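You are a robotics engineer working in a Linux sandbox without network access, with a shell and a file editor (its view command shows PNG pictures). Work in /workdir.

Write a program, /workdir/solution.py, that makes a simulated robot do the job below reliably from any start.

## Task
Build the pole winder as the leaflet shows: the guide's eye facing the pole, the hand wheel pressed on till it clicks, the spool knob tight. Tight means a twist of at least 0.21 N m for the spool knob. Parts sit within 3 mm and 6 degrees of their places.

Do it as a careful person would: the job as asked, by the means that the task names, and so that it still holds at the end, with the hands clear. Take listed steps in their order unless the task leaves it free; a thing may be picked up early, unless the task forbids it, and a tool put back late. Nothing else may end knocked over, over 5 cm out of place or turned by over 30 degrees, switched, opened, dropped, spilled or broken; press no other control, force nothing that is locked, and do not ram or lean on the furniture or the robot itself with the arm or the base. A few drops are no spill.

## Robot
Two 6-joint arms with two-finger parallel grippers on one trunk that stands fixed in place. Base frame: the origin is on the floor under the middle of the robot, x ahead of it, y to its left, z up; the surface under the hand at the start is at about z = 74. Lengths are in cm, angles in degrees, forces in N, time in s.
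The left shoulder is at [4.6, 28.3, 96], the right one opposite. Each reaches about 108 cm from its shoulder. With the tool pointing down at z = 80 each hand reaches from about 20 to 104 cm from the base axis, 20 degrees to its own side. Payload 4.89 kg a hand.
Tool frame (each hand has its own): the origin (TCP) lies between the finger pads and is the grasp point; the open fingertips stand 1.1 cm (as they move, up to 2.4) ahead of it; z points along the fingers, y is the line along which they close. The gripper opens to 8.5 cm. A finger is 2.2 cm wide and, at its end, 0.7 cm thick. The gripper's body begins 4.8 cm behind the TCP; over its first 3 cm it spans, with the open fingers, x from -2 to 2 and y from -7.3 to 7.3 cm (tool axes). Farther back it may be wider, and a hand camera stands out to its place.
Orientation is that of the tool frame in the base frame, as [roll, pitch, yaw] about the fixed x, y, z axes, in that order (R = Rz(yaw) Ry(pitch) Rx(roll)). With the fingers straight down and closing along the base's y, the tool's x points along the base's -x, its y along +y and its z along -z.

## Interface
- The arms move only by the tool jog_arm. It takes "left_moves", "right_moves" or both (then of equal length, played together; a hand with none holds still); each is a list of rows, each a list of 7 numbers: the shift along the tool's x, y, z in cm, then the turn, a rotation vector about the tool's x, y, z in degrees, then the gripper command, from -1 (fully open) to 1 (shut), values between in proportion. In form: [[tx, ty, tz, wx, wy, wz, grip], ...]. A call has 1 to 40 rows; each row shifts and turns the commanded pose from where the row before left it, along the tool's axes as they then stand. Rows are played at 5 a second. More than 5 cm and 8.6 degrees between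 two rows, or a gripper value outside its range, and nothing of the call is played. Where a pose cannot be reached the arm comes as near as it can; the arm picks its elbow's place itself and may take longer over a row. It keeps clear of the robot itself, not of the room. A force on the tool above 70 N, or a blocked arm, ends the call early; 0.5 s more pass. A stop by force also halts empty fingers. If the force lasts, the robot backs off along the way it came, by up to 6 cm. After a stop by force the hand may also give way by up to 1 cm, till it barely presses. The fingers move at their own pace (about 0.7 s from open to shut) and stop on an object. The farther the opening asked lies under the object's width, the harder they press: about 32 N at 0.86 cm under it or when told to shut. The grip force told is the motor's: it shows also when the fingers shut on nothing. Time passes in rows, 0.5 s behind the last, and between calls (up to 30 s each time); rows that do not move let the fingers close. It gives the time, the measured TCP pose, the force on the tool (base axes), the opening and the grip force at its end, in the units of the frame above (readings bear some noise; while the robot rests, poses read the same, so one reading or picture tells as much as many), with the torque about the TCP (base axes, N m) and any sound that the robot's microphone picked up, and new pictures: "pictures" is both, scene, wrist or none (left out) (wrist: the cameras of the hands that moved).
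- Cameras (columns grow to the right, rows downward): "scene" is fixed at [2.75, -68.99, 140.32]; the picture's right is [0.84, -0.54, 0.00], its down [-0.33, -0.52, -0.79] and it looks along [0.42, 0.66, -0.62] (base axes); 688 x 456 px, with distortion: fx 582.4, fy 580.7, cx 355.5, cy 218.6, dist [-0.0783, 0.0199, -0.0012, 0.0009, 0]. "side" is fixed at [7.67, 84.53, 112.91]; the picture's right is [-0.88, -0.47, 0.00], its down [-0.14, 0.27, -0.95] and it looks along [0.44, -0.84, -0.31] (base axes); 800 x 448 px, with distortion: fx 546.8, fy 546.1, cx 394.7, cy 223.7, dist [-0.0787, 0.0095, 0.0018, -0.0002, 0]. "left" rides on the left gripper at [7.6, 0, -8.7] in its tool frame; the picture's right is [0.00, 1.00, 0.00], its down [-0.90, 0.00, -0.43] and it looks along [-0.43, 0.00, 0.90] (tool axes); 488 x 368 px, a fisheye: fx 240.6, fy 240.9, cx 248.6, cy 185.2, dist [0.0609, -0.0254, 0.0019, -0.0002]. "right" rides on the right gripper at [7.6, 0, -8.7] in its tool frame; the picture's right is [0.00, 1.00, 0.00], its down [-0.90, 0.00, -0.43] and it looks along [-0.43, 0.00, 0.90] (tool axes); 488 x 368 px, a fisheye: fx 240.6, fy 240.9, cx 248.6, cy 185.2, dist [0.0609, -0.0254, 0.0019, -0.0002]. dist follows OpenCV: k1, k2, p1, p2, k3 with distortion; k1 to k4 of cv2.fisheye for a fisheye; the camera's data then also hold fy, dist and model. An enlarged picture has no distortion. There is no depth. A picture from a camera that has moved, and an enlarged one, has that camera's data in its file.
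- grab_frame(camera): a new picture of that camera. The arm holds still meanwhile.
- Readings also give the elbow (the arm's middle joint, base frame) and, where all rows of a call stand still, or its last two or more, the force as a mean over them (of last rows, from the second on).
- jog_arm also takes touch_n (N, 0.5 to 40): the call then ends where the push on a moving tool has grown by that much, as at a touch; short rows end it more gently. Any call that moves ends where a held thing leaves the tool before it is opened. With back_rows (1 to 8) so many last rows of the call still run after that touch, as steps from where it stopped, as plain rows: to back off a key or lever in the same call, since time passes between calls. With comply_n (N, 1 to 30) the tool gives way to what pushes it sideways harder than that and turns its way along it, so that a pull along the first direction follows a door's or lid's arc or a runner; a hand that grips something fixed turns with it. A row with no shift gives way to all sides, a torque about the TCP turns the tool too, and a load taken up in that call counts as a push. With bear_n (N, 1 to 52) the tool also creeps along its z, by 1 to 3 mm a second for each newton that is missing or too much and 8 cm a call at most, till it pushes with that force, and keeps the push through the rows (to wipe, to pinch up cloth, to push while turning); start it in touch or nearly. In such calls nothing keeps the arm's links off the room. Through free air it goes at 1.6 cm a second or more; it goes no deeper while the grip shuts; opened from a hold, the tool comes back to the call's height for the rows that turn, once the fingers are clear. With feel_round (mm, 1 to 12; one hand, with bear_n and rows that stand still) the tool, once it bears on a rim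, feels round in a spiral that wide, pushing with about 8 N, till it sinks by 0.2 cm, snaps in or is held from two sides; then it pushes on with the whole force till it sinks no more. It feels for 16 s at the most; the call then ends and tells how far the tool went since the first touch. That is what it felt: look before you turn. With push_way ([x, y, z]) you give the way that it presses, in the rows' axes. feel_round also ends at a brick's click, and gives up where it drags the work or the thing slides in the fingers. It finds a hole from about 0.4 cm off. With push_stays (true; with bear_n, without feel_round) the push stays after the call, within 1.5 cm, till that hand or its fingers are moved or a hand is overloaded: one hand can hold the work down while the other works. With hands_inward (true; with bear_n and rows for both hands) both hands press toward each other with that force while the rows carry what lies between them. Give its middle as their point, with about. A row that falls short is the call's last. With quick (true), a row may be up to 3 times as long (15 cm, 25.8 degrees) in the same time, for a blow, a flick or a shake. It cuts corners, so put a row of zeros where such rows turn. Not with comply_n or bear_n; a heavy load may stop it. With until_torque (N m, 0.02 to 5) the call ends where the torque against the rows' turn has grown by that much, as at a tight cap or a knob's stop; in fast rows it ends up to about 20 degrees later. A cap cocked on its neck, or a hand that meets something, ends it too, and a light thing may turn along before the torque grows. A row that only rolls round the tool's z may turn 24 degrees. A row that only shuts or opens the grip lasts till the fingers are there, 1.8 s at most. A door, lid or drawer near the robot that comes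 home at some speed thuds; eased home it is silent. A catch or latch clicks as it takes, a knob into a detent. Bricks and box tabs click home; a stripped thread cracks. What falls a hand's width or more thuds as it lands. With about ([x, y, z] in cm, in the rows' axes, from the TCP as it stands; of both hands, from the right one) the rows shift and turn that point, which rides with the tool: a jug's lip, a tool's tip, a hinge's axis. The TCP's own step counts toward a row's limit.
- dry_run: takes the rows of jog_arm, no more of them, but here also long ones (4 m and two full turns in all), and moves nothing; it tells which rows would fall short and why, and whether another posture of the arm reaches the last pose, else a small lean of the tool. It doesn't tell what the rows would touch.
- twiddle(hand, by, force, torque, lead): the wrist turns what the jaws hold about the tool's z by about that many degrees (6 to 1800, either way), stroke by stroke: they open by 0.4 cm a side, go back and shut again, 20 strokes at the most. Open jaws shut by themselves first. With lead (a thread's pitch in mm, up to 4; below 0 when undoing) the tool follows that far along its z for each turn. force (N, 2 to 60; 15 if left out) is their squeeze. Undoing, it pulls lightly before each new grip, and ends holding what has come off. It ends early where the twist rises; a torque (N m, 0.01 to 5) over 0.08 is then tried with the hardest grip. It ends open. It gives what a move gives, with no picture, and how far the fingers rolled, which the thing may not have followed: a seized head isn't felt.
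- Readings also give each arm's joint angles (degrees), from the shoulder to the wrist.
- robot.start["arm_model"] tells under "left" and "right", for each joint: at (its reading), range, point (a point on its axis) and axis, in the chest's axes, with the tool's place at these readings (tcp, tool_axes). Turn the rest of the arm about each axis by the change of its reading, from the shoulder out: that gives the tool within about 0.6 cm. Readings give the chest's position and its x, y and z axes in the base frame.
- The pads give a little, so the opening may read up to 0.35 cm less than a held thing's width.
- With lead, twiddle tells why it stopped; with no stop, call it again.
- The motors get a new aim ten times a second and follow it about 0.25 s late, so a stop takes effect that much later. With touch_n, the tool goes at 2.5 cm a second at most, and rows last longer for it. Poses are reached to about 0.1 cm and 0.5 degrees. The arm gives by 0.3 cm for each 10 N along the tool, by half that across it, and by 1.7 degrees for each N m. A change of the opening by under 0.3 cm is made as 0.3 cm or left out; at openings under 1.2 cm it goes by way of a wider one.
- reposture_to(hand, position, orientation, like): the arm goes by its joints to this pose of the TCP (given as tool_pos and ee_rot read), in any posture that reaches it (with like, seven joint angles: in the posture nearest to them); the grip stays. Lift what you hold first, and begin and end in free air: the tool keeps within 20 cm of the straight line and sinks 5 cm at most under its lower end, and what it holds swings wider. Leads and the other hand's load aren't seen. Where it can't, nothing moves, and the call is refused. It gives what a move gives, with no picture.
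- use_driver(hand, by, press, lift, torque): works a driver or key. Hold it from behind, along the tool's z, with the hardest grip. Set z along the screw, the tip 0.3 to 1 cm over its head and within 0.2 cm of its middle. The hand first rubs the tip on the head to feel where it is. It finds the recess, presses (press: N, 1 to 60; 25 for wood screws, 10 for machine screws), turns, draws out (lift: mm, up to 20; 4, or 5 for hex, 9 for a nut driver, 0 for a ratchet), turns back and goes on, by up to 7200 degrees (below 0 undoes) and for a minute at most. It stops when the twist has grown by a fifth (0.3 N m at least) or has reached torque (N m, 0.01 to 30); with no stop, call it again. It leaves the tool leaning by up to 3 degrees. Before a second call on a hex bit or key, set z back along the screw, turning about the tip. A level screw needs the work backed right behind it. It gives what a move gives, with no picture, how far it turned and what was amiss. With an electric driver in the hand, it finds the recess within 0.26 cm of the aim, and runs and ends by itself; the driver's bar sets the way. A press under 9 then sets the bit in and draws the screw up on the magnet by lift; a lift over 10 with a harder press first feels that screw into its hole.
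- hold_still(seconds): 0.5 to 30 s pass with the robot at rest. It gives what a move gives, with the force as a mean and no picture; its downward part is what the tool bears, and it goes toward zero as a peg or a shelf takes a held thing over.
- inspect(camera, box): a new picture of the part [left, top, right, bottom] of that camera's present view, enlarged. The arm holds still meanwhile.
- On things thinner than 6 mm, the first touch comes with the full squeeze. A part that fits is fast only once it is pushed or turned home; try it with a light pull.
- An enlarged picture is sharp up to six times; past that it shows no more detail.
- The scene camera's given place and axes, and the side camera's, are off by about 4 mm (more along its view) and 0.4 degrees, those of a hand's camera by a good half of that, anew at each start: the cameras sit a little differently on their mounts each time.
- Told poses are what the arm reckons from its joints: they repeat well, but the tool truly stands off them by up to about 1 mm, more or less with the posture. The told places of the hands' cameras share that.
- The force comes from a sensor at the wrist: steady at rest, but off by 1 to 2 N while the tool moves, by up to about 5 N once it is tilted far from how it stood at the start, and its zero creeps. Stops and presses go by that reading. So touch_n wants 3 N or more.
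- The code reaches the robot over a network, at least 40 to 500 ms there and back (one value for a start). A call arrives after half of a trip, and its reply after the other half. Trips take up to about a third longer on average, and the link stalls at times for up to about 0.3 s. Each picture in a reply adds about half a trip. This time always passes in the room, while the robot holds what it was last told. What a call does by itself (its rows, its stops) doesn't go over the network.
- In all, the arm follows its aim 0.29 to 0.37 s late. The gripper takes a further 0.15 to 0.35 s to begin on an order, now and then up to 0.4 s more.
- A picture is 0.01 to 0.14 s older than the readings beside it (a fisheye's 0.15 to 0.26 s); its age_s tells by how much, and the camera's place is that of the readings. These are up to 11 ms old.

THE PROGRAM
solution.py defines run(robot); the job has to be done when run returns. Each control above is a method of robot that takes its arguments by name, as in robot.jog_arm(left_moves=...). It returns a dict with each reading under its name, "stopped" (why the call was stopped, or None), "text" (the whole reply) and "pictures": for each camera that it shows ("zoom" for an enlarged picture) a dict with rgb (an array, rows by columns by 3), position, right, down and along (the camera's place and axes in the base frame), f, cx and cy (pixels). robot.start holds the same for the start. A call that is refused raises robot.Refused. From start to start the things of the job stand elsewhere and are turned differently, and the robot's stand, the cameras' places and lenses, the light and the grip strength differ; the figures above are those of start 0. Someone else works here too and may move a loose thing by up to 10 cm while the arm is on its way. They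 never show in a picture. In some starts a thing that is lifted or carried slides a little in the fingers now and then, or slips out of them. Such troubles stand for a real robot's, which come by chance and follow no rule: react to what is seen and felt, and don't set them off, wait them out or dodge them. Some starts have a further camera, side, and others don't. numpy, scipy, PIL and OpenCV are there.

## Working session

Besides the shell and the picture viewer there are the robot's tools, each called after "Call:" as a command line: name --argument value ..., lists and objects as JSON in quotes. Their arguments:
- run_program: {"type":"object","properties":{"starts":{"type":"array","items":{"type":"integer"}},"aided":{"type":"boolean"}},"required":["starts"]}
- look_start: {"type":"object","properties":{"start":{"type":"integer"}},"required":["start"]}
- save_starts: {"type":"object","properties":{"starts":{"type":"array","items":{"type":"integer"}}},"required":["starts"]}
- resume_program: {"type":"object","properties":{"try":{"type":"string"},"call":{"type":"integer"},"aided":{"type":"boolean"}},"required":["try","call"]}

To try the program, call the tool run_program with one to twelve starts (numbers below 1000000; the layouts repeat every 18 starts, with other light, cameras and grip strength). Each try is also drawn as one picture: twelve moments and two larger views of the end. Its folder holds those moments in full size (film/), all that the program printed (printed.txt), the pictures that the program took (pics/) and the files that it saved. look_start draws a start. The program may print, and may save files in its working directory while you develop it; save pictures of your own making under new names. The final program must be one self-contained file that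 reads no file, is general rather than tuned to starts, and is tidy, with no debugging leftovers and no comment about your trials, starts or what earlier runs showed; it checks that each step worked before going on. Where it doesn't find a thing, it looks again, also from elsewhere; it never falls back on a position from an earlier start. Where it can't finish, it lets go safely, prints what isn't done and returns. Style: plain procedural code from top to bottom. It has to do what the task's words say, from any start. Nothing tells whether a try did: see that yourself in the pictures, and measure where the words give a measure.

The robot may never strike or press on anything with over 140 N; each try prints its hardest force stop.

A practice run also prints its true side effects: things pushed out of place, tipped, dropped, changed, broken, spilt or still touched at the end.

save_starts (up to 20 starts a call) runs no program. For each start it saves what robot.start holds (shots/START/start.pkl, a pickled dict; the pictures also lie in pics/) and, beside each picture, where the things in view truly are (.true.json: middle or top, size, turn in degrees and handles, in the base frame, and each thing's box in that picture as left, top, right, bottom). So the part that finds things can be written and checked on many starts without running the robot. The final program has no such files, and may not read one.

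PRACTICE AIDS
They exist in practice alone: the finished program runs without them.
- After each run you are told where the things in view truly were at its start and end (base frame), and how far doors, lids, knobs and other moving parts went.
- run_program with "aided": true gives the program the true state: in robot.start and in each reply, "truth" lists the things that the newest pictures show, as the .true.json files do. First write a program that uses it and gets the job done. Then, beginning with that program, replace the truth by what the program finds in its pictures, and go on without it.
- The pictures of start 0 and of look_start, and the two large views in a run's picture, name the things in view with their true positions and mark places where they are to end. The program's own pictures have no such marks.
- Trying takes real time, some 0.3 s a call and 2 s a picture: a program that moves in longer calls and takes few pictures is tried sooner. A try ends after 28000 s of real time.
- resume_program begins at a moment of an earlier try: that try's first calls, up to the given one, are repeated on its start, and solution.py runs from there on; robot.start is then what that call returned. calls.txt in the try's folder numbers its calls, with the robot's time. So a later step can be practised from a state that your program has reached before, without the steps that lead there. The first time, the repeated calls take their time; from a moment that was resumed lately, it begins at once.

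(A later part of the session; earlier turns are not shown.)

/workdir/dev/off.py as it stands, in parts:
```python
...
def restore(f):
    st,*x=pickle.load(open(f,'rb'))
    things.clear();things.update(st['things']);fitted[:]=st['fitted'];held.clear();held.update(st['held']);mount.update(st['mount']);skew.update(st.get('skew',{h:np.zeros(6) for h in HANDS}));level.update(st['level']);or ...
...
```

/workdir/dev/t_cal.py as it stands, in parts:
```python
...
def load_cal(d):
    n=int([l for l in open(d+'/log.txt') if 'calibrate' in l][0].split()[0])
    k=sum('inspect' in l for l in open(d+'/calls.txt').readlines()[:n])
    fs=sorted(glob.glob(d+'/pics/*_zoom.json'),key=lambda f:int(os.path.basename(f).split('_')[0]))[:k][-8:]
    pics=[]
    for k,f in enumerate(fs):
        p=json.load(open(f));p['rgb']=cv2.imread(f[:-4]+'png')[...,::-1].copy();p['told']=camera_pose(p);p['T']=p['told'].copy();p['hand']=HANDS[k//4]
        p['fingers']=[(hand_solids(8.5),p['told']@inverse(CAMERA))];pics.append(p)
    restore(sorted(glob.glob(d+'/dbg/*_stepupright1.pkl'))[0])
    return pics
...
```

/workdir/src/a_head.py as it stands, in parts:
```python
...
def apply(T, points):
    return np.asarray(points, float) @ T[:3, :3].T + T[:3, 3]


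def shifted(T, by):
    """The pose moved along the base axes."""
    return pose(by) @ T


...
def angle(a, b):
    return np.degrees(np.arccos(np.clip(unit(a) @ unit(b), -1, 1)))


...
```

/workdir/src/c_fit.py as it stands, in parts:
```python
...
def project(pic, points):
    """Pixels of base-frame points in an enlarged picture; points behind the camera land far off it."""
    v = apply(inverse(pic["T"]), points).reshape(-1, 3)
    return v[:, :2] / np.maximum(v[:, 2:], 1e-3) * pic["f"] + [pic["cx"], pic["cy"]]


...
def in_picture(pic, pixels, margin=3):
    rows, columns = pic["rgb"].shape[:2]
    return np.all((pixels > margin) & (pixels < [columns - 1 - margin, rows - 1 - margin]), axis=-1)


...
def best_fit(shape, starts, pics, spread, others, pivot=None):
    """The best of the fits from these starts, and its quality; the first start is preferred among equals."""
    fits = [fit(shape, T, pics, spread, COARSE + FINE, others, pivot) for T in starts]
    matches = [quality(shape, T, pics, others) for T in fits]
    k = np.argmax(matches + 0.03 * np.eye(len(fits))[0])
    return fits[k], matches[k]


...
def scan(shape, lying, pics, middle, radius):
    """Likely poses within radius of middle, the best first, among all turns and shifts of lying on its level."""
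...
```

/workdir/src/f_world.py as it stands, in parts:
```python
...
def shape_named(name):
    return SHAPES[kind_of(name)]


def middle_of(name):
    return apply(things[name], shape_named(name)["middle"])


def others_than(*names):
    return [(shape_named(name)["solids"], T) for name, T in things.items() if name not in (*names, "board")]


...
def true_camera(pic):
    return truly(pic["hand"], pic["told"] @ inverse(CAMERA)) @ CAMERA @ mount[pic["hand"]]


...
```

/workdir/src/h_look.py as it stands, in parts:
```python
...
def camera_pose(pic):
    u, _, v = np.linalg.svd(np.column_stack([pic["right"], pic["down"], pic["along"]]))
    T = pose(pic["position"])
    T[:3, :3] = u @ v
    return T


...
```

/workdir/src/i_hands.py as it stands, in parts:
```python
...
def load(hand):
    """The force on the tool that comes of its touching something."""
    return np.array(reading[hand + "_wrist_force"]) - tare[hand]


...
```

Call:
resume_program --try "032_start189" --call 280 --aided true

```text
start 189: the program ran to its end; ended at 962 s after 40 calls; force stops 0; side effects: none; picture: runs/035_start189/film.png
truly, at the start (base frame, cm): winder base middle [42.5, 1.0, 79.8], turned -90.0 degrees; drip pan middle [56.5, -2.5, 75.9], turned -90.0 degrees; upright middle [54.1, -16.3, 80.3], turned -155.0 degrees; bearing middle [51.9, -22.7, 76.0], turned -106.0 degrees; keeper middle [36.5, -20.0, 75.6], turned -90.0 degrees; upright middle [47.4, -33.5, 80.3], turned -147.0 degrees; bearing middle [35.5, -24.7, 76.0], turned 172.0 degrees; keeper middle [40.7, -28.2, 75.6], turned 6.0 degrees; wrapped pole middle [55.8, 27.3, 77.9], turned 0.0 degrees; felt brake pad middle [29.6, 18.0, 75.3], turned 166.0 degrees; twine spool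 middle [35.7, 34.3, 77.6], turned -173.0 degrees; twine guide middle [43.5, 23.5, 79.3], turned -90.0 degrees; hand wheel middle [39.7, -36.1, 76.3], turned -5.0 degrees; spool knob middle [29.1, 37.1, 75.2], turned -20.0 degrees; winder leaflet middle [77.8, -4.2, 87.3], turned -94.0 degrees; winder board middle [45.0, 1.0, 74.4], turned -90.0 degrees
truly, at the end (base frame, cm): winder base middle [42.6, 1.1, 79.8], turned -90.0 degrees; drip pan middle [46.2, 1.0, 78.5], turned -90.0 degrees; upright middle [46.2, -10.5, 81.1], turned 90.0 degrees; bearing middle [46.2, 12.6, 84.4], turned -90.0 degrees; keeper middle [46.2, 12.6, 86.2], turned 90.0 degrees; upright middle [46.2, 12.6, 81.1], turned 90.0 degrees; bearing middle [46.2, -10.4, 84.4], turned 90.0 degrees; keeper middle [46.2, -10.4, 86.2], turned -90.0 degrees; wrapped pole middle [46.3, 0.4, 84.8], turned 0.0 degrees; felt brake pad middle [28.8, 18.8, 75.0], turned 166.0 degrees; twine spool middle [35.7, 34.3, 77.6], turned -173.0 degrees; twine guide middle [43.5, 23.5, 79.3], turned -90.0 degrees; hand wheel middle [46.3, -13.9, 84.8], turned 0.0 degrees; spool knob middle [29.1, 37.1, 75.2], turned -20.0 degrees; winder board middle [45.0, 1.0, 74.4], turned -90.0 degrees; pole rest middle [55.6, 28.0, 75.7], turned -90.0 degrees
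.55 4.1 79.18 [0.0, 1.0, -0.0]  [([29.3, 18.2, 77.1], 22)]
 hold 909.4 3.55 4.4 79.18 [0.0, 1.0, -0.0]  [([29.3, 18.2, 77.1], 22)]
 down 911.8 3.65 5.3 77.53 [-4.0, 2.0, 13.0]  [([29.3, 18.2, 75.5], 22)]
 open 914.7 5.25 0.1 77.52 [1.0, 1.0, 0.0]  [([29.4, 18.1, 75.2], 21)]
close 3.3 916.7 3.65 5.5 77.6 [1.0, 2.0, 1.0] row 4 (left hand): the held thing left th [([29.4, 18.2, 75.2], 22)]
 again 918.4 3.28 0.3 77.69 [1.0, 2.0, 0.0] row 4 (left hand): the held thing left th [([29.2, 18.8, 75.3], 4)]
 hold 919.5 3.28 0.3 77.7 [0.0, 2.0, 0.0]  [([29.2, 18.8, 75.3], 4)]
 hold 920.5 3.28 0.1 77.7 [0.0, 2.0, 0.0]  [([29.2, 18.8, 75.3], 4)]
 hold 921.6 3.28 0.3 77.7 [0.0, 2.0, 1.0]  [([29.2, 18.8, 75.3], 4)]
 lift 923.7 3.28 0.1 79.65 [1.0, 2.0, 0.0]  [([29.1, 18.8, 75.1], 19)]
 hold 924.8 3.28 0.1 79.65 [0.0, 2.0, 0.0]  [([29.1, 18.8, 75.1], 19)]
 hold 925.9 3.28 0.0 79.65 [0.0, 2.0, -0.0]  [([29.1, 18.8, 75.1], 19)]
 down 928.4 3.28 0.1 77.84 [0.0, 1.0, 1.0]  [([28.9, 18.9, 75.1], 18)]
 open 930.6 5.15 0.0 77.84 [0.0, 1.0, 0.0]  [([28.9, 18.9, 75.1], 18)]
close 3.1 932.6 3.07 0.1 77.84 [1.0, 1.0, 0.0]  [([28.8, 18.8, 75.0], 17)]
 again 934.0 3.07 0.0 77.84 [1.0, 1.0, 1.0]  [([28.8, 18.8, 75.0], 17)]
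 hold 935.1 3.07 0.1 77.84 [1.0, 1.0, 0.0]  [([28.8, 18.8, 75.0], 17)]
 hold 936.2 3.07 0.1 77.84 [0.0, 1.0, 0.0]  [([28.8, 18.8, 75.0], 17)]
 hold 937.3 3.07 0.0 77.84 [1.0, 1.0, 1.0]  [([28.8, 18.8, 75.0], 17)]
 lift 939.3 3.07 0.0 79.78 [1.0, 1.0, 0.0]  [([28.8, 18.8, 75.0], 17)]
 hold 940.5 3.07 0.1 79.77 [1.0, 2.0, -0.0]  [([28.8, 18.8, 75.0], 17)]
 hold 941.5 3.07 0.0 79.77 [1.0, 2.0, -0.0]  [([28.8, 18.8, 75.0], 17)]
 down 944.0 3.07 0.1 77.83 [1.0, 1.0, 0.0]  [([28.8, 18.8, 75.0], 17)]
 open 946.3 5.15 0.0 77.83 [1.0, 1.0, 0.0]  [([28.8, 18.8, 75.0], 17)]
close 3.5 948.2 3.47 0.1 77.83 [1.0, 2.0, 0.0]  [([28.8, 18.8, 75.0], 17)]
 again 949.7 3.47 0.0 77.83 [1.0, 2.0, 0.0]  [([28.8, 18.8, 75.0], 17)]
 hold 950.7 3.47 0.0 77.83 [1.0, 1.0, 0.0]  [([28.8, 18.8, 75.0], 17)]
 hold 951.8 3.47 0.0 77.83 [1.0, 2.0, 0.0]  [([28.8, 18.8, 75.0], 17)]
 hold 952.9 3.47 0.1 77.83 [1.0, 2.0, 0.0]  [([28.8, 18.8, 75.0], 17)]
 lift 955.0 3.47 0.0 79.85 [0.0, 2.0, -1.0]  [([28.8, 18.8, 75.0], 17)]
 hold 956.1 3.47 0.0 79.85 [0.0, 2.0, -1.0]  [([28.8, 18.8, 75.0], 17)]
 hold 957.1 3.47 0.0 79.85 [0.0, 2.0, -1.0]  [([28.8, 18.8, 75.0], 17)]
 down 959.6 3.47 0.1 77.86 [1.0, 2.0, 0.0]  [([28.8, 18.8, 75.0], 17)]
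 open 961.9 5.15 0.2 77.86 [1.0, 2.0, 0.0]  [([28.8, 18.8, 75.0], 17)]
```

```bash
cd /workdir && head -12 runs/034_start174/printed.txt; echo; cat runs/035_start189/printed.txt
```

```text
start 1022.2 5.28 0.0 77.45 [-1.0, -1.0, 0.0]  [([44.0, 45.1, 75.4], 0)]
close 3.5 1024.6 3.8 1.4 77.39 [-2.0, -1.0, -0.0] row 4 (left hand): the held thing left th [([44.0, 45.1, 75.4], 0)]
 again 1026.3 3.64 9.6 77.35 [-1.0, -1.0, -0.0] row 4 (left hand): the held thing left th [([44.0, 45.1, 75.4], 0)]
 hold 1027.7 3.56 10.7 77.38 [-0.0, -0.0, -0.0]  [([44.0, 45.0, 75.4], 0)]
 hold 1029.2 3.6 3.5 77.38 [-1.0, -0.0, -0.0]  [([44.0, 45.0, 75.4], 0)]
 hold 1030.6 3.6 3.7 77.38 [-1.0, -0.0, -0.0]  [([44.0, 45.0, 75.4], 0)]
 lift 1033.1 3.6 3.6 79.38 [-2.0, -1.0, -1.0]  [([44.0, 45.0, 77.4], 0)]
 hold 1034.8 3.6 3.3 79.38 [-2.0, -1.0, -1.0]  [([44.0, 45.0, 77.4], 0)]
 hold 1036.2 3.6 3.8 79.38 [-2.0, -0.0, -1.0]  [([44.0, 45.0, 77.4], 0)]
 down 1039.1 3.6 4.0 77.37 [-1.0, -2.0, 0.0]  [([44.0, 45.1, 75.4], 0)]
 open 1041.9 5.2 0.1 77.37 [-1.0, -2.0, 0.0]  [([44.0, 45.1, 75.4], 0)]
close 3.3 1044.6 3.48 5.9 77.41 [-1.0, -2.0, 1.0]  [([44.0, 45.1, 75.4], 0)]

start 898.0 5.25 0.0 77.17 [1.0, 1.0, 0.0]  [([29.6, 18.0, 75.3], 25)]
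close 3.5 900.5 3.71 10.0 77.14 [-0.0, 1.0, -0.0] row 4 (left hand): the held thing left th [([29.5, 18.2, 75.2], 25)]
 again 901.9 3.81 0.1 77.15 [0.0, 1.0, 0.0] row 4 (left hand): the held thing left th [([29.4, 18.2, 75.2], 22)]
 hold 902.9 3.68 0.1 77.19 [0.0, 1.0, 1.0]  [([29.3, 18.2, 75.2], 22)]
 hold 904.0 3.55 4.3 77.19 [-0.0, 0.0, 1.0]  [([29.3, 18.2, 75.2], 22)]
 hold 905.1 3.6 3.6 77.19 [-0.0, 0.0, 2.0]  [([29.3, 18.2, 75.2], 22)]
 lift 907.1 3.55 3.8 79.18 [1.0, 1.0, -0.0]  [([29.3, 18.2, 77.2], 22)]
 hold 908.3 3.55 4.1 79.18 [0.0, 1.0, -0.0]  [([29.3, 18.2, 77.1], 22)]
 hold 909.4 3.55 4.4 79.18 [0.0, 1.0, -0.0]  [([29.3, 18.2, 77.1], 22)]
 down 911.8 3.65 5.3 77.53 [-4.0, 2.0, 13.0]  [([29.3, 18.2, 75.5], 22)]
 open 914.7 5.25 0.1 77.52 [1.0, 1.0, 0.0]  [([29.4, 18.1, 75.2], 21)]
close 3.3 916.7 3.65 5.5 77.6 [1.0, 2.0, 1.0] row 4 (left hand): the held thing left th [([29.4, 18.2, 75.2], 22)]
 again 918.4 3.28 0.3 77.69 [1.0, 2.0, 0.0] row 4 (left hand): the held thing left th [([29.2, 18.8, 75.3], 4)]
 hold 919.5 3.28 0.3 77.7 [0.0, 2.0, 0.0]  [([29.2, 18.8, 75.3], 4)]
 hold 920.5 3.28 0.1 77.7 [0.0, 2.0, 0.0]  [([29.2, 18.8, 75.3], 4)]
 hold 921.6 3.28 0.3 77.7 [0.0, 2.0, 1.0]  [([29.2, 18.8, 75.3], 4)]
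 lift 923.7 3.28 0.1 79.65 [1.0, 2.0, 0.0]  [([29.1, 18.8, 75.1], 19)]
 hold 924.8 3.28 0.1 79.65 [0.0, 2.0, 0.0]  [([29.1, 18.8, 75.1], 19)]
 hold 925.9 3.28 0.0 79.65 [0.0, 2.0, -0.0]  [([29.1, 18.8, 75.1], 19)]
 down 928.4 3.28 0.1 77.84 [0.0, 1.0, 1.0]  [([28.9, 18.9, 75.1], 18)]
 open 930.6 5.15 0.0 77.84 [0.0, 1.0, 0.0]  [([28.9, 18.9, 75.1], 18)]
close 3.1 932.6 3.07 0.1 77.84 [1.0, 1.0, 0.0]  [([28.8, 18.8, 75.0], 17)]
 again 934.0 3.07 0.0 77.84 [1.0, 1.0, 1.0]  [([28.8, 18.8, 75.0], 17)]
 hold 935.1 3.07 0.1 77.84 [1.0, 1.0, 0.0]  [([28.8, 18.8, 75.0], 17)]
 hold 936.2 3.07 0.1 77.84 [0.0, 1.0, 0.0]  [([28.8, 18.8, 75.0], 17)]
 hold 937.3 3.07 0.0 77.84 [1.0, 1.0, 1.0]  [([28.8, 18.8, 75.0], 17)]
 lift 939.3 3.07 0.0 79.78 [1.0, 1.0, 0.0]  [([28.8, 18.8, 75.0], 17)]
 hold 940.5 3.07 0.1 79.77 [1.0, 2.0, -0.0]  [([28.8, 18.8, 75.0], 17)]
 hold 941.5 3.07 0.0 79.77 [1.0, 2.0, -0.0]  [([28.8, 18.8, 75.0], 17)]
 down 944.0 3.07 0.1 77.83 [1.0, 1.0, 0.0]  [([28.8, 18.8, 75.0], 17)]
 open 946.3 5.15 0.0 77.83 [1.0, 1.0, 0.0]  [([28.8, 18.8, 75.0], 17)]
close 3.5 948.2 3.47 0.1 77.83 [1.0, 2.0, 0.0]  [([28.8, 18.8, 75.0], 17)]
 again 949.7 3.47 0.0 77.83 [1.0, 2.0, 0.0]  [([28.8, 18.8, 75.0], 17)]
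 hold 950.7 3.47 0.0 77.83 [1.0, 1.0, 0.0]  [([28.8, 18.8, 75.0], 17)]
 hold 951.8 3.47 0.0 77.83 [1.0, 2.0, 0.0]  [([28.8, 18.8, 75.0], 17)]
 hold 952.9 3.47 0.1 77.83 [1.0, 2.0, 0.0]  [([28.8, 18.8, 75.0], 17)]
 lift 955.0 3.47 0.0 79.85 [0.0, 2.0, -1.0]  [([28.8, 18.8, 75.0], 17)]
 hold 956.1 3.47 0.0 79.85 [0.0, 2.0, -1.0]  [([28.8, 18.8, 75.0], 17)]
 hold 957.1 3.47 0.0 79.85 [0.0, 2.0, -1.0]  [([28.8, 18.8, 75.0], 17)]
 down 959.6 3.47 0.1 77.86 [1.0, 2.0, 0.0]  [([28.8, 18.8, 75.0], 17)]
 open 961.9 5.15 0.2 77.86 [1.0, 2.0, 0.0]  [([28.8, 18.8, 75.0], 17)]
```

```bash
cd /workdir && cat > solution.py <<'EOF'
import numpy as np
from scipy.spatial.transform import Rotation as R
def run(robot):
    def show(tag,r):
        t=[(x['centre'],x['tilt']) for x in r.get('truth',[]) if 'pad' in x['name']]
        print(tag,r['time'],r['left_width'],r['left_gripper_force'],r['left_tool_pos'][2],(r['stopped'] or '')[11:52],t);return r
    r=show('start',robot.start)
    up=R.from_euler('xyz',r['left_ee_rot'],degrees=True).as_matrix().T@[0,0,1]
    g=1-2*3.5/8.5;z=[[0.]*6+[g]]
    r=show('close',robot.jog_arm(left_moves=z*4))
    r=show(' hold',robot.hold_still(seconds=6))
    r=show(' lift',robot.jog_arm(left_moves=[[*map(float,1.2*up),0.,0.,0.,g]]*5+z*3,pictures='wrist'))
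    r=show(' hold',robot.hold_still(seconds=1))
EOF
grep -n "def best_fit" -A16 src/c_fit.py; grep -n "^def scan" -A40 src/c_fit.py
```

```text
201:def best_fit(shape, starts, pics, spread, others, pivot=None):
202-    """The best of the fits from these starts, and its quality; the first start is preferred among equals."""
203-    fits = [fit(shape, T, pics, spread, COARSE + FINE, others, pivot) for T in starts]
204-    matches = [quality(shape, T, pics, others) for T in fits]
205-    k = np.argmax(matches + 0.03 * np.eye(len(fits))[0])
206-    return fits[k], matches[k]
207-
208-
209-# ---------------------------------------------------------------- searching pictures for a shape
210-
211-BINS = 12
212-
213-
214-def edge_rays(pic):
215-    """Rays through the picture's edge pixels, rays a little way along each edge, and the edges' strengths."""
216-    if "edges" not in pic:
217-        gx, gy = slopes(pic)
251:def scan(shape, lying, pics, middle, radius):
252-    """Likely poses within radius of middle, the best first, among all turns and shifts of lying on its level."""
253-    edges = outline(shape, apply(inverse(lying), (0, 0, 1e3)))
254-    edges = edges[::1 + len(edges) // 130]
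255-    points, ways = apply(lying, edges[:, :3]), edges[:, 3:] @ lying[:3, :3].T
256-    extent = np.linalg.norm(points[:, :2], axis=1).max()
257-    cell = max(extent / 45, 0.12, np.max(radius) / 250)
258-    margin = int(extent / cell) + 2
259-    size = (2 * np.ones(2) * radius / cell).astype(int) + 1
260-    corner = np.asarray(middle[:2]) - radius
261-    levels = np.round(points[:, 2] / (3 * cell)) * 3 * cell
262-    maps = {z: edge_map(pics, z, corner - margin * cell, size + 2 * margin, cell) for z in set(levels)}
263-    span = shape["spin"] if abs(lying[2, 2]) > 0.99 else 360
264-    yaws = np.linspace(0, span, int(span / min(12, 110 * cell / extent)) + 1, endpoint=False)
265-    best, best_yaw, clutter = np.zeros(size, np.uint16), np.zeros(size), np.zeros(size, np.float32)
266-    for yaw in yaws:
267-        turn = pose(turn=yaw * Z)
268-        at = np.round(apply(turn, points)[:, :2] / cell).astype(int) + margin
269-        bins = np.round(np.arctan2(*apply(turn, ways).T[1::-1]) * BINS / np.pi).astype(int) % BINS
270-        total = np.zeros(size, np.uint16)
271-        for z, way, (i, j) in zip(levels, bins, at):
272-            total += maps[z][way, i:i + size[0], j:j + size[1]]
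273-        best_yaw[total > best] = yaw
274-        best = np.maximum(best, total)
275-        clutter += total
276-    merit = best - 0.5 * cv2.blur(clutter / len(yaws), (int(3 / cell),) * 2)
277-    apart = 2 * int(max(0.5, extent / 8) / cell) + 1
278-    peaks = np.argwhere((best == cv2.dilate(best, np.ones((apart, apart), np.uint8))) & (best > 40 * len(points)))
279-    for peak in peaks[np.argsort(-merit[tuple(peaks.T)])]:
280-        yield pose((*(corner + peak * cell), 0), best_yaw[tuple(peak)] * Z) @ lying
281-
282-
```

Call:
resume_program --try "032_start189" --call 280 --aided true

```text
start 189: the program ran to its end; ended at 911 s after 4 calls; force stops 0; side effects: pw felt is still touched; picture: runs/036_start189/film.png
truly, at the start (base frame, cm): winder base middle [42.5, 1.0, 79.8], turned -90.0 degrees; drip pan middle [56.5, -2.5, 75.9], turned -90.0 degrees; upright middle [54.1, -16.3, 80.3], turned -155.0 degrees; bearing middle [51.9, -22.7, 76.0], turned -106.0 degrees; keeper middle [36.5, -20.0, 75.6], turned -90.0 degrees; upright middle [47.4, -33.5, 80.3], turned -147.0 degrees; bearing middle [35.5, -24.7, 76.0], turned 172.0 degrees; keeper middle [40.7, -28.2, 75.6], turned 6.0 degrees; wrapped pole middle [55.8, 27.3, 77.9], turned 0.0 degrees; felt brake pad middle [29.6, 18.0, 75.3], turned 166.0 degrees; twine spool middle [35.7, 34.3, 77.6], turned -173.0 degrees; twine guide middle [43.5, 23.5, 79.3], turned -90.0 degrees; hand wheel middle [39.7, -36.1, 76.3], turned -5.0 degrees; spool knob middle [29.1, 37.1, 75.2], turned -20.0 degrees; winder leaflet middle [77.8, -4.2, 87.3], turned -94.0 degrees; winder board middle [45.0, 1.0, 74.4], turned -90.0 degrees
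truly, at the end (base frame, cm): winder base middle [42.6, 1.1, 79.8], turned -90.0 degrees; drip pan middle [46.2, 1.0, 78.5], turned -90.0 degrees; upright middle [46.2, -10.5, 81.1], turned 90.0 degrees; bearing middle [46.2, 12.6, 84.4], turned -90.0 degrees; keeper middle [46.2, 12.6, 86.2], turned 90.0 degrees; upright middle [46.2, 12.6, 81.1], turned 90.0 degrees; bearing middle [46.2, -10.4, 84.4], turned 90.0 degrees; keeper middle [46.2, -10.4, 86.2], turned -90.0 degrees; wrapped pole middle [46.3, 0.4, 84.8], turned 0.0 degrees; felt brake pad middle [29.3, 18.3, 81.1], turned 172.0 degrees; twine spool middle [35.7, 34.3, 77.6], turned -173.0 degrees; twine guide middle [43.5, 23.5, 79.3], turned -90.0 degrees; hand wheel middle [46.3, -13.9, 84.8], turned 0.0 degrees; spool knob middle [29.1, 37.1, 75.2], turned -20.0 degrees; winder board middle [45.0, 1.0, 74.4], turned -90.0 degrees; pole rest middle [55.6, 28.0, 75.7], turned -90.0 degrees
start 898.0 5.25 0.0 77.17  [([29.6, 18.0, 75.3], 25)]
close 900.5 3.71 10.0 77.14 row 4 (left hand): the held thing left th [([29.5, 18.2, 75.2], 25)]
 hold 907.1 3.65 2.8 77.22  [([29.3, 18.2, 75.2], 21)]
 lift 909.4 3.65 3.8 83.19  [([29.3, 18.3, 81.1], 21)]
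 hold 911.0 3.65 3.2 83.19  [([29.3, 18.3, 81.1], 21)]
```

Call:
resume_program --try "030_start174" --call 282 --aided true

```text
start 174: the program ran to its end; ended at 1037 s after 4 calls; force stops 0; side effects: pw felt is still touched; picture: runs/037_start174/film.png
truly, at the start (base frame, cm): winder base middle [49.3, 9.0, 79.8], turned -95.0 degrees; drip pan middle [66.5, 2.5, 75.9], turned -90.0 degrees; upright middle [67.1, -13.3, 80.3], turned 144.0 degrees; bearing middle [55.3, -11.8, 76.0], turned 76.0 degrees; keeper middle [45.9, -16.6, 75.6], turned 151.0 degrees; upright middle [67.7, -33.1, 80.3], turned -54.0 degrees; bearing middle [57.7, -32.2, 76.0], turned 11.0 degrees; keeper middle [56.4, -21.2, 75.6], turned -110.0 degrees; wrapped pole middle [65.8, 32.3, 77.9], turned 0.0 degrees; felt brake pad middle [44.0, 45.1, 75.4], turned -36.0 degrees; twine spool middle [42.0, 34.1, 77.6], turned -164.0 degrees; twine guide middle [53.5, 28.5, 79.3], turned -90.0 degrees; hand wheel middle [50.9, -35.0, 76.3], turned -113.0 degrees; spool knob middle [55.8, 45.2, 75.7], turned -158.0 degrees; winder board middle [55.0, 6.0, 74.4], turned -90.0 degrees; pole rest middle [65.5, 33.0, 75.7], turned -90.0 degrees
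truly, at the end (base frame, cm): winder base middle [49.4, 9.2, 79.8], turned -96.0 degrees; drip pan middle [53.0, 8.9, 78.5], turned -96.0 degrees; upright middle [54.2, 20.2, 81.1], turned 84.0 degrees; bearing middle [54.1, 20.3, 84.4], turned 84.0 degrees; keeper middle [54.2, 20.3, 86.2], turned 84.0 degrees; upright middle [51.8, -2.6, 81.1], turned -96.0 degrees; bearing middle [51.9, -2.6, 84.4], turned 84.0 degrees; keeper middle [51.8, -2.7, 86.2], turned -96.0 degrees; wrapped pole middle [52.9, 8.2, 84.8], turned -6.0 degrees; felt brake pad middle [44.0, 45.0, 81.4], turned -39.0 degrees; twine spool middle [42.0, 34.1, 77.6], turned -164.0 degrees; twine guide middle [53.5, 28.5, 79.3], turned -90.0 degrees; hand wheel middle [51.5, -6.1, 84.8], turned -6.0 degrees; spool knob middle [55.8, 45.2, 75.7], turned -158.0 degrees; pole rest middle [65.5, 33.0, 75.7], turned -90.0 degrees; teal squeeze bottle middle [57.5, 26.5, 52.1], turned -90.0 degrees
start 1022.2 5.28 0.0 77.45  [([44.0, 45.1, 75.4], 0)]
close 1024.6 3.8 1.4 77.39 row 4 (left hand): the held thing left th [([44.0, 45.1, 75.4], 0)]
 hold 1031.6 3.6 3.7 77.37  [([44.0, 45.0, 75.4], 0)]
 lift 1034.2 3.6 3.4 83.37  [([44.0, 45.0, 81.4], 0)]
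 hold 1036.4 3.6 3.3 83.37  [([44.0, 45.0, 81.4], 0)]
```

```bash
cd /workdir && for f in runs/0{24,26,27,30}_start*/log.txt; do tl=$(grep 'cand knob' $f | head -1 | grep -o 'tilt [0-9]*' | cut -c6-); if [ -n "$tl" ] && [ "$tl" -gt 6 ]; then echo "== $f tilt $tl"; awk '/PLAN knob/{p=1} p; /DONE knob|FAILED knob/{p=0}' $f | grep 'PLAN\|last_look\|sight\|SLIP\|NOT\|DONE\|FAILED\|SEARCH' | cut -c1-130 | head -12; fi; done
```

```text
== runs/024_start142/log.txt tilt 36
== runs/026_start160/log.txt tilt 36
438  1372 PLAN knob ('left', 'w', 3.14, 'cost 10.2', 'tilt 26', 'SPARE') 28s
440  1404   last_look q 0.89 [ 0.07  0.    0.01  0.79 -0.32  0.33]
445  1419    NOT holding 0.0 21.3
447  1424 SEARCH knob [26.7 41.  74.9]
456  1451 PLAN knob ('left', 'w', 3.14, 'cost 18.9', 'tilt 60', 'SPARE') 58s
458  1485   last_look q 0.87 [-0.01  0.01  0.    0.   -0.01  0.85]
470  1516   sight q 0.89 2 slip [-0.08  0.1   0.16 -0.27] w 3.2
479  1543 PLAN knob ('left', 'w', 3.14, 'cost 6.8', 'tilt 45', 'SPARE') 45s
481  1578   last_look q 0.89 [ 0.   -0.13  0.07 -0.46  0.01  0.  ]
492  1609   sight q 0.86 2 slip [-0.03  0.14  0.13  0.77] w 3.12
501  1634 PLAN knob ('left', 'w', 3.14, 'cost 1.9', 'tilt 0', '') 4s
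503  1644   last_look q 0.76 [-0.05 -0.   -0.   -0.01 -0.    1.34]
== runs/030_start171/log.txt tilt 23
362  1142 PLAN knob ('left', 'w', 3.14, 'cost 9.4', 'tilt 19', 'SPARE') 45s
364  1175   last_look q 0.90 [-0.04 -0.05 -0.03 -2.73  1.82  1.35]
373  1196   sight q 0.81 1 slip [-0.02 -0.06  0.07  0.66] w 3.18
380  1212 PLAN knob ('left', 'w', 3.14, 'cost 2.3', 'tilt 1', '') 6s
382  1222   last_look q 0.83 [-0.03 -0.03 -0.    0.01  0.02  0.86]
393  1247   sight q 0.91 2 slip [-0.02 -0.01 -0.09  0.63] w 3.08
403  1433 DONE knob [-0.03  0.04  0.74]
== runs/030_start176/log.txt tilt 15
319   958 PLAN knob None 4s
319   958 PLAN knob None 3s
319   958 SEARCH knob [53.7 51.8 74.9]
328   997 PLAN knob ('left', 'w', 3.14, 'cost 1.9', 'tilt 1', '') 5s
330  1005   last_look q 0.82 [-0.02 -0.   -0.   -0.08  0.13 -7.1 ]
341  1031   sight q 0.90 2 slip [-0.05 -0.02  0.15  0.5 ] w 3.08
351  1214 DONE knob [-0.05  0.04  0.3 ]
== runs/030_start178/log.txt tilt 35
405  1367 PLAN knob ('left', 'w', 3.14, 'cost 10.0', 'tilt 25', 'SPARE') 52s
407  1400   last_look q 0.90 [ 0.05 -0.12  0.06  0.39  0.07 -0.05]
416  1422   sight q 0.78 1 slip [-0.08 -0.06  0.02  0.24] w 3.12
423  1439 PLAN knob ('left', 'w', 3.14, 'cost 2.2', 'tilt 1', '') 5s
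425  1450   last_look q 0.90 [-0.01  0.07 -0.   -0.    0.02  0.83]
436  1475   sight q 0.86 2 slip [-0.05 -0.01 -0.02  1.04] w 3.21
446  1651 DONE knob [-0.03  0.03  0.32]
```

```bash
cd /workdir && ls runs/030_start171/dbg | grep -i pad; ls runs/030_start171/pics | grep '^29[0-9]\|^27[0-9]'; cat runs/030_start171/pics/295*.json; sed -n 1,30p dev/t_sight.py
```

```text
274_steppad.pkl
278_lookpad_0.jpg
288_candpad.pkl
292_candpad.pkl
295_lookpad_0.jpg
298_lookpad_0.jpg
309_sightpad.pkl
309_sightpad_0.jpg
309_sightpad_1.jpg
316_placedpad_0.jpg
316_placedpad_1.jpg
316_placedpad_2.jpg
316_refitpad.pkl
270_zoom.json
270_zoom.png
271_zoom.json
271_zoom.png
276_zoom.json
276_zoom.png
277_zoom.json
277_zoom.png
278_zoom.json
278_zoom.png
293_zoom.json
293_zoom.png
294_zoom.json
294_zoom.png
295_zoom.json
295_zoom.png
{"position": [41.73, -7.03, 113.46], "right": [-0.4768, 0.8221, -0.3112], "down": [0.7797, 0.559, 0.282], "along": [0.4058, -0.1082, -0.9076], "f": 391.8, "cx": -42.0, "cy": 364.5, "age_s": 0.235}exec(open('dev/off.py').read())
rng=np.random.default_rng(1)
for f in sys.argv[1:]:
    hand,pics=restore(f);seat=held[hand]['seat'];name=held[hand]['name'];out=f[9:].replace('/dbg/',' ')[:-4].ljust(30);sh=shape_named(name);M=pose(sh['middle'])
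    def rep(ref,lim=(.45,4)):
        D=(held[hand]['seat']@M)[:3,3]-(ref@M)[:3,3];a=turn_of(held[hand]['seat']@inverse(ref))[1]
        return ' | %.2f %5.2f %5.2f %4.0f'%(quality(sh,in_hand(hand),pics,others_than()),D[0],D[2],a)+('*' if abs(D).max()>lim[0] or abs(a)>lim[1] else ' ')
    sight_held(hand,pics[:1],.12);out+=rep(seat)
    held[hand]['seat']=seat;t=time.time();sight_held(hand,pics[:-1]);out+=rep(seat)+'%2.0fs'%(time.time()-t);true=held[hand]['seat']
    x,z,a=rng.uniform(-1.5,1.5),rng.uniform(-.4,1.2),rng.uniform(-20,20)
    held[hand]['seat']=inverse(pose(1.5*Z,a*Y)@pose((x,0,z-1.5)))@true
    sight_held(hand,pics[:1],.12);sight_held(hand,pics[:-1]);out+=' slip %4.1f %4.1f %3.0f'%(x,z,a)+rep(true,(.15,2))
    if '*' in out:print(out,flush=True)
```

```bash
cd /workdir && cat dev/off.py; ls runs/030_start171/pics | wc -l; ls runs/030_start171/pics | sed -n '1,8p;$p'; for i in 270 271 276 277 278; do cut -c1-40 runs/030_start171/pics/${i}_zoom.json; echo; done; grep -n 'inspect' runs/030_start171/calls.txt | sed -n '/^2[6-9][0-9]:/p'; python - <<'EOF'
import pickle
st=pickle.load(open('/workdir/runs/030_start171/dbg/274_steppad.pkl','rb'))[0]
print(st['things']['pad'].round(2)); print(st['things']['board'].round(2))
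EOF
```

```text
import glob,pickle,time,sys
exec(''.join(open(f).read() for f in sorted(glob.glob('/workdir/src/*.py'))))
skew.update({h:np.zeros(6) for h in HANDS})
np.set_printoptions(precision=2,suppress=True,linewidth=200)
def restore(f):
    st,*x=pickle.load(open(f,'rb'))
    things.clear();things.update(st['things']);fitted[:]=st['fitted'];held.clear();held.update(st['held']);mount.update(st['mount']);skew.update(st.get('skew',{h:np.zeros(6) for h in HANDS}));level.update(st['level']);order.update(st['order']);reading.update(st['reading']);last_seen.clear();last_seen.update(st.get('last_seen',{}));fastened[:]=st.get('fastened',[]);return x
def d6(A,B):
    D=inverse(A)@B;return np.r_[D[:3,3],turn_of(D)]
def overlay(p,items):
    im=np.ascontiguousarray(p['rgb'][...,::-1]).copy()
    for (sh,T,oth),col in zip(items,[(0,255,0),(255,0,255),(0,255,255)]*9):
        pts,_=seen_edges(sh,T,p,oth)
        if len(pts):
            for u in project(p,apply(T,pts)):cv2.circle(im,(int(u[0]*8),int(u[1]*8)),7,col,-1,cv2.LINE_AA,3)
    return im
def show(ims,cols=4,size=380):
    ims=[cv2.resize(i,(size,size),interpolation=cv2.INTER_AREA) for i in ims];ims+=[ims[0]*0]*(-len(ims)%cols)
    cv2.imwrite('/tmp/m.png',np.vstack([np.hstack(ims[k:k+cols]) for k in range(0,len(ims),cols)]))
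300
000_left.json
000_left.png
000_right.json
000_right.png
000_scene.json
000_scene.png
000_side.json
000_side.png
477_zoom.png
{"position": [46.25, 7.09, 111.24], "rig

{"position": [46.25, 7.09, 111.24], "rig

{"position": [46.26, -17.96, 101.84], "r

{"position": [46.25, 7.09, 111.24], "rig

{"position": [46.25, 7.09, 111.24], "rig

272:272 828.0 s inspect
273:273 828.2 s inspect
274:274 828.3 s inspect
278:278 850.5 s inspect
286:286 868.9 s inspect
288:288 874.3 s inspect
290:290 883.4 s inspect
292:292 888.3 s inspect
295:295 911.6 s inspect
298:298 930.1 s inspect
[[ 4.000e-02  9.000e-01 -4.400e-01  2.985e+01]
 [-1.000e+00  4.000e-02 -0.000e+00  1.803e+01]
 [ 2.000e-02  4.400e-01  9.000e-01  7.479e+01]
 [ 0.000e+00  0.000e+00  0.000e+00  1.000e+00]]
[[ 0.    1.   -0.   44.97]
 [-1.    0.    0.    1.15]
 [ 0.    0.    1.   74.92]
 [ 0.    0.    0.    1.  ]]
```

```bash
cd /workdir && export OMP_NUM_THREADS=1 && cat > /tmp/t_lean.py <<'EOF'
exec(open('dev/off.py').read())
import json,os
for run in sorted(glob.glob('runs/02[467]_start*')+glob.glob('runs/030_start*')):
  for name in ('pad','knob'):
    fs=glob.glob(run+f'/dbg/*_step{name}.pkl')
    if not fs:continue
    restore(fs[0])
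    if name not in things or np.abs(things[name][2,:3]).max()>.99:continue
    was=things[name].copy();m=middle_of(name);out=-things['board'][:3,1]
    for j in sorted(glob.glob(run+'/pics/*_zoom.json')):
        p=json.load(open(j));d=np.linalg.norm(np.array(p['position'])-m)
        if d>23:continue
        p['rgb']=cv2.imread(j[:-4]+'png')[...,::-1].copy()
        best=None
        for hand in HANDS:
            q=dict(p,hand=hand,told=camera_pose(p));q['T']=true_camera(q)
            if (hand=='left')==(m[1]>0):best=q
        if not in_picture(best,project(best,m[None])).all():continue
        sh=shape_named(name);o=others_than(name)
        def rep(T,q):
            z=T[:3,2]*np.sign(T[2,2]);return ' | q %.2f tilt %4.1f dir %5.1f z %.2f'%(q,angle(z,Z),np.degrees(np.arctan2(np.cross(out,z)[2],out@z)),apply(T,sh['middle'])[2])
        s=run[5:]+' '+name+' '+j[-13:-10]+rep(was,0)
        sc=list(islice(scan(sh,shifted(was,m*[-1,-1,0]),[best],m,1.5),2))
        s+=rep(*best_fit(sh,[was,*sc],[best],(.3,.3,.1,4,4,10),o))
        st=[was,*(shifted(was,apply(T,sh['middle'])-m) for T in sc)]
        s+=rep(*best_fit(sh,st,[best],(.3,.3,.1,4,4,10),o))
        s+=rep(*best_fit(sh,st,[best],(.3,.3,.1,1,1,2),o))
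        print(s,flush=True)
EOF
timeout 550 python /tmp/t_lean.py; python - <<'EOF'
import json,glob
for s in range(18):
    for f in glob.glob(f'/workdir/shots/{s}/**/*scene.true.json',recursive=True)[:1]:
        t=json.load(open(f)); t=t if isinstance(t,list) else t.get('things',t)
        print(s,[(x['name'][-4:],x.get('tilt'),x['centre'][2]) for x in t if ('pad' in x['name'] or 'knob' in x['name']) and x.get('tilt')])
EOF
```

```text
024_start135 pad 346 | q 0.00 tilt 26.4 dir  -0.2 z 75.30 | q 0.89 tilt 24.7 dir   8.9 z 75.15 | q 0.89 tilt 24.7 dir   8.9 z 75.15 | q 0.89 tilt 24.9 dir   4.4 z 75.14
024_start135 pad 349 | q 0.00 tilt 26.4 dir  -0.2 z 75.30 | q 0.78 tilt 23.2 dir  10.7 z 75.22 | q 0.78 tilt 23.2 dir  10.7 z 75.22 | q 0.75 tilt 24.4 dir   7.6 z 75.20
024_start135 knob 396 | q 0.00 tilt 46.5 dir   1.2 z 75.14 | q 0.87 tilt 44.5 dir   0.1 z 75.15 | q 0.87 tilt 44.5 dir   0.1 z 75.15 | q 0.87 tilt 44.9 dir   0.4 z 75.17
024_start140 pad 311 | q 0.00 tilt 23.0 dir   0.4 z 75.19 | q 0.83 tilt 23.2 dir   0.3 z 75.20 | q 0.83 tilt 23.2 dir   0.3 z 75.20 | q 0.83 tilt 23.1 dir   0.3 z 75.20
026_start153 pad 320 | q 0.00 tilt 25.7 dir   0.6 z 75.29 | q 0.89 tilt 23.3 dir   5.7 z 75.17 | q 0.89 tilt 23.3 dir   5.7 z 75.17 | q 0.84 tilt 24.0 dir   3.6 z 75.17
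026_start153 knob 373 | q 0.00 tilt 46.0 dir   0.8 z 75.15 | q 0.87 tilt 44.3 dir  -0.2 z 75.15 | q 0.87 tilt 44.3 dir  -0.2 z 75.15 | q 0.87 tilt 44.7 dir   0.1 z 75.17
026_start157 pad 311 | q 0.00 tilt 26.3 dir  -1.0 z 75.46 | q 0.88 tilt 25.4 dir  -1.6 z 75.28 | q 0.88 tilt 25.4 dir  -1.6 z 75.28 | q 0.88 tilt 25.8 dir  -0.9 z 75.27
026_start158 pad 341 | q 0.00 tilt 22.9 dir   0.7 z 75.21 | q 0.89 tilt 21.3 dir  10.6 z 75.14 | q 0.89 tilt 21.3 dir  10.6 z 75.14 | q 0.88 tilt 21.5 dir   3.4 z 75.08
026_start160 pad 147 | q 0.00 tilt 28.5 dir   0.3 z 75.28 | q 0.79 tilt 28.2 dir   0.1 z 75.19 | q 0.79 tilt 28.2 dir   0.1 z 75.19 | q 0.79 tilt 28.2 dir   0.1 z 75.19
026_start160 pad 415 | q 0.00 tilt 28.5 dir   0.3 z 75.28 | q 0.87 tilt 25.8 dir   3.9 z 75.20 | q 0.87 tilt 25.8 dir   3.9 z 75.20 | q 0.84 tilt 26.9 dir   3.3 z 75.20
026_start160 pad 418 | q 0.00 tilt 28.5 dir   0.3 z 75.28 | q 0.77 tilt 23.9 dir  16.7 z 75.31 | q 0.77 tilt 23.9 dir  16.7 z 75.31 | q 0.83 tilt 27.3 dir   1.7 z 75.17
026_start160 knob 492 | q 0.00 tilt 35.7 dir   3.3 z 75.23 | q 0.89 tilt 34.9 dir   4.0 z 75.24 | q 0.89 tilt 34.9 dir   4.0 z 75.24 | q 0.90 tilt 35.1 dir   3.8 z 75.25
026_start160 knob 511 | q 0.00 tilt 35.7 dir   3.3 z 75.23 | q 0.14 tilt 33.9 dir -35.1 z 75.21 | q 0.20 tilt 37.9 dir  13.9 z 75.24 | q 0.26 tilt 34.4 dir   5.4 z 75.28
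027_start163 pad 587 | q 0.00 tilt 20.3 dir  12.2 z 75.04 | q 0.85 tilt 16.6 dir  11.1 z 75.01 | q 0.85 tilt 16.6 dir  11.1 z 75.01 | q 0.83 tilt 18.5 dir  11.9 z 75.02
027_start163 pad 612 | q 0.00 tilt 20.3 dir  12.2 z 75.04 | q 0.87 tilt 26.5 dir   2.0 z 75.12 | q 0.88 tilt 26.8 dir   3.2 z 75.13 | q 0.85 tilt 22.8 dir   6.1 z 75.15
027_start167 pad 507 | q 0.00 tilt 18.7 dir   0.7 z 75.05 | q 0.85 tilt 15.8 dir  -1.5 z 75.11 | q 0.85 tilt 15.8 dir  -1.5 z 75.11 | q 0.81 tilt 17.5 dir   3.0 z 75.11
030_start171 pad 320 | q 0.00 tilt 25.8 dir   0.5 z 75.23 | q 0.85 tilt 23.2 dir   5.8 z 75.19 | q 0.85 tilt 23.2 dir   5.8 z 75.19 | q 0.84 tilt 24.1 dir   4.3 z 75.18
030_start171 pad 339 | q 0.00 tilt 25.8 dir   0.5 z 75.23 | q 0.83 tilt 21.5 dir   6.7 z 75.20 | q 0.83 tilt 21.5 dir   6.7 z 75.20 | q 0.79 tilt 23.2 dir   5.4 z 75.19
030_start171 pad 342 | q 0.00 tilt 25.8 dir   0.5 z 75.23 | q 0.89 tilt 23.6 dir  35.4 z 75.19 | q 0.81 tilt 23.7 dir   7.7 z 75.19 | q 0.78 tilt 25.3 dir   5.7 z 75.17
030_start171 knob 412 | q 0.00 tilt 45.6 dir  -2.8 z 75.20 | q 0.90 tilt 42.9 dir  -0.2 z 75.17 | q 0.90 tilt 42.9 dir  -0.2 z 75.17 | q 0.89 tilt 43.5 dir  -0.4 z 75.20
030_start175 pad 333 | q 0.00 tilt 26.5 dir  -0.4 z 75.33 | q 0.88 tilt 26.0 dir   3.4 z 75.21 | q 0.88 tilt 26.0 dir   3.4 z 75.21 | q 0.86 tilt 26.3 dir  -0.8 z 75.18
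030_start175 pad 351 | q 0.00 tilt 26.5 dir  -0.4 z 75.33 | q 0.87 tilt 25.9 dir   2.5 z 75.28 | q 0.87 tilt 25.9 dir   2.5 z 75.28 | q 0.88 tilt 25.6 dir   1.3 z 75.20
030_start176 pad 313 | q 0.00 tilt 22.8 dir   0.3 z 75.16 | q 0.86 tilt 21.7 dir  -5.1 z 75.06 | q 0.86 tilt 21.7 dir  -5.1 z 75.06 | q 0.89 tilt 22.4 dir  -1.1 z 75.05
030_start176 knob 377 | q 0.00 tilt 14.9 dir  92.8 z 74.95 | q 0.79 tilt  6.4 dir  53.6 z 75.23 | q 0.79 tilt  6.4 dir  53.6 z 75.23 | q 0.71 tilt 12.5 dir  83.6 z 75.14
030_start178 pad 190 | q 0.00 tilt 28.6 dir   0.2 z 75.30 | q 0.75 tilt 27.9 dir  -0.5 z 75.24 | q 0.75 tilt 27.9 dir  -0.5 z 75.24 | q 0.76 tilt 28.0 dir  -0.4 z 75.24
030_start178 pad 410 | q 0.00 tilt 28.6 dir   0.2 z 75.30 | q 0.82 tilt 25.9 dir   4.2 z 75.21 | q 0.82 tilt 25.9 dir   4.2 z 75.21 | q 0.83 tilt 26.9 dir   3.0 z 75.20
030_start178 knob 457 | q 0.00 tilt 35.2 dir   2.6 z 75.11 | q 0.90 tilt 34.8 dir   2.5 z 75.23 | q 0.90 tilt 34.8 dir   2.5 z 75.23 | q 0.90 tilt 34.9 dir   2.5 z 75.23
030_start181 pad 324 | q 0.00 tilt 18.5 dir   0.9 z 75.07 | q 0.83 tilt 16.7 dir   9.6 z 75.07 | q 0.83 tilt 16.7 dir   9.6 z 75.07 | q 0.83 tilt 17.5 dir   7.1 z 75.03
0 []
1 [(' pad', 18, 75.1)]
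2 []
3 []
4 []
5 [(' pad', 18, 75.1)]
6 []
7 []
8 []
9 [(' pad', 25, 75.3), ('knob', 45, 75.2)]
10 []
11 []
12 []
13 [(' pad', 26, 75.3)]
14 [(' pad', 22, 75.2)]
15 []
16 [(' pad', 28, 75.3), ('knob', 34, 75.2)]
17 []
```

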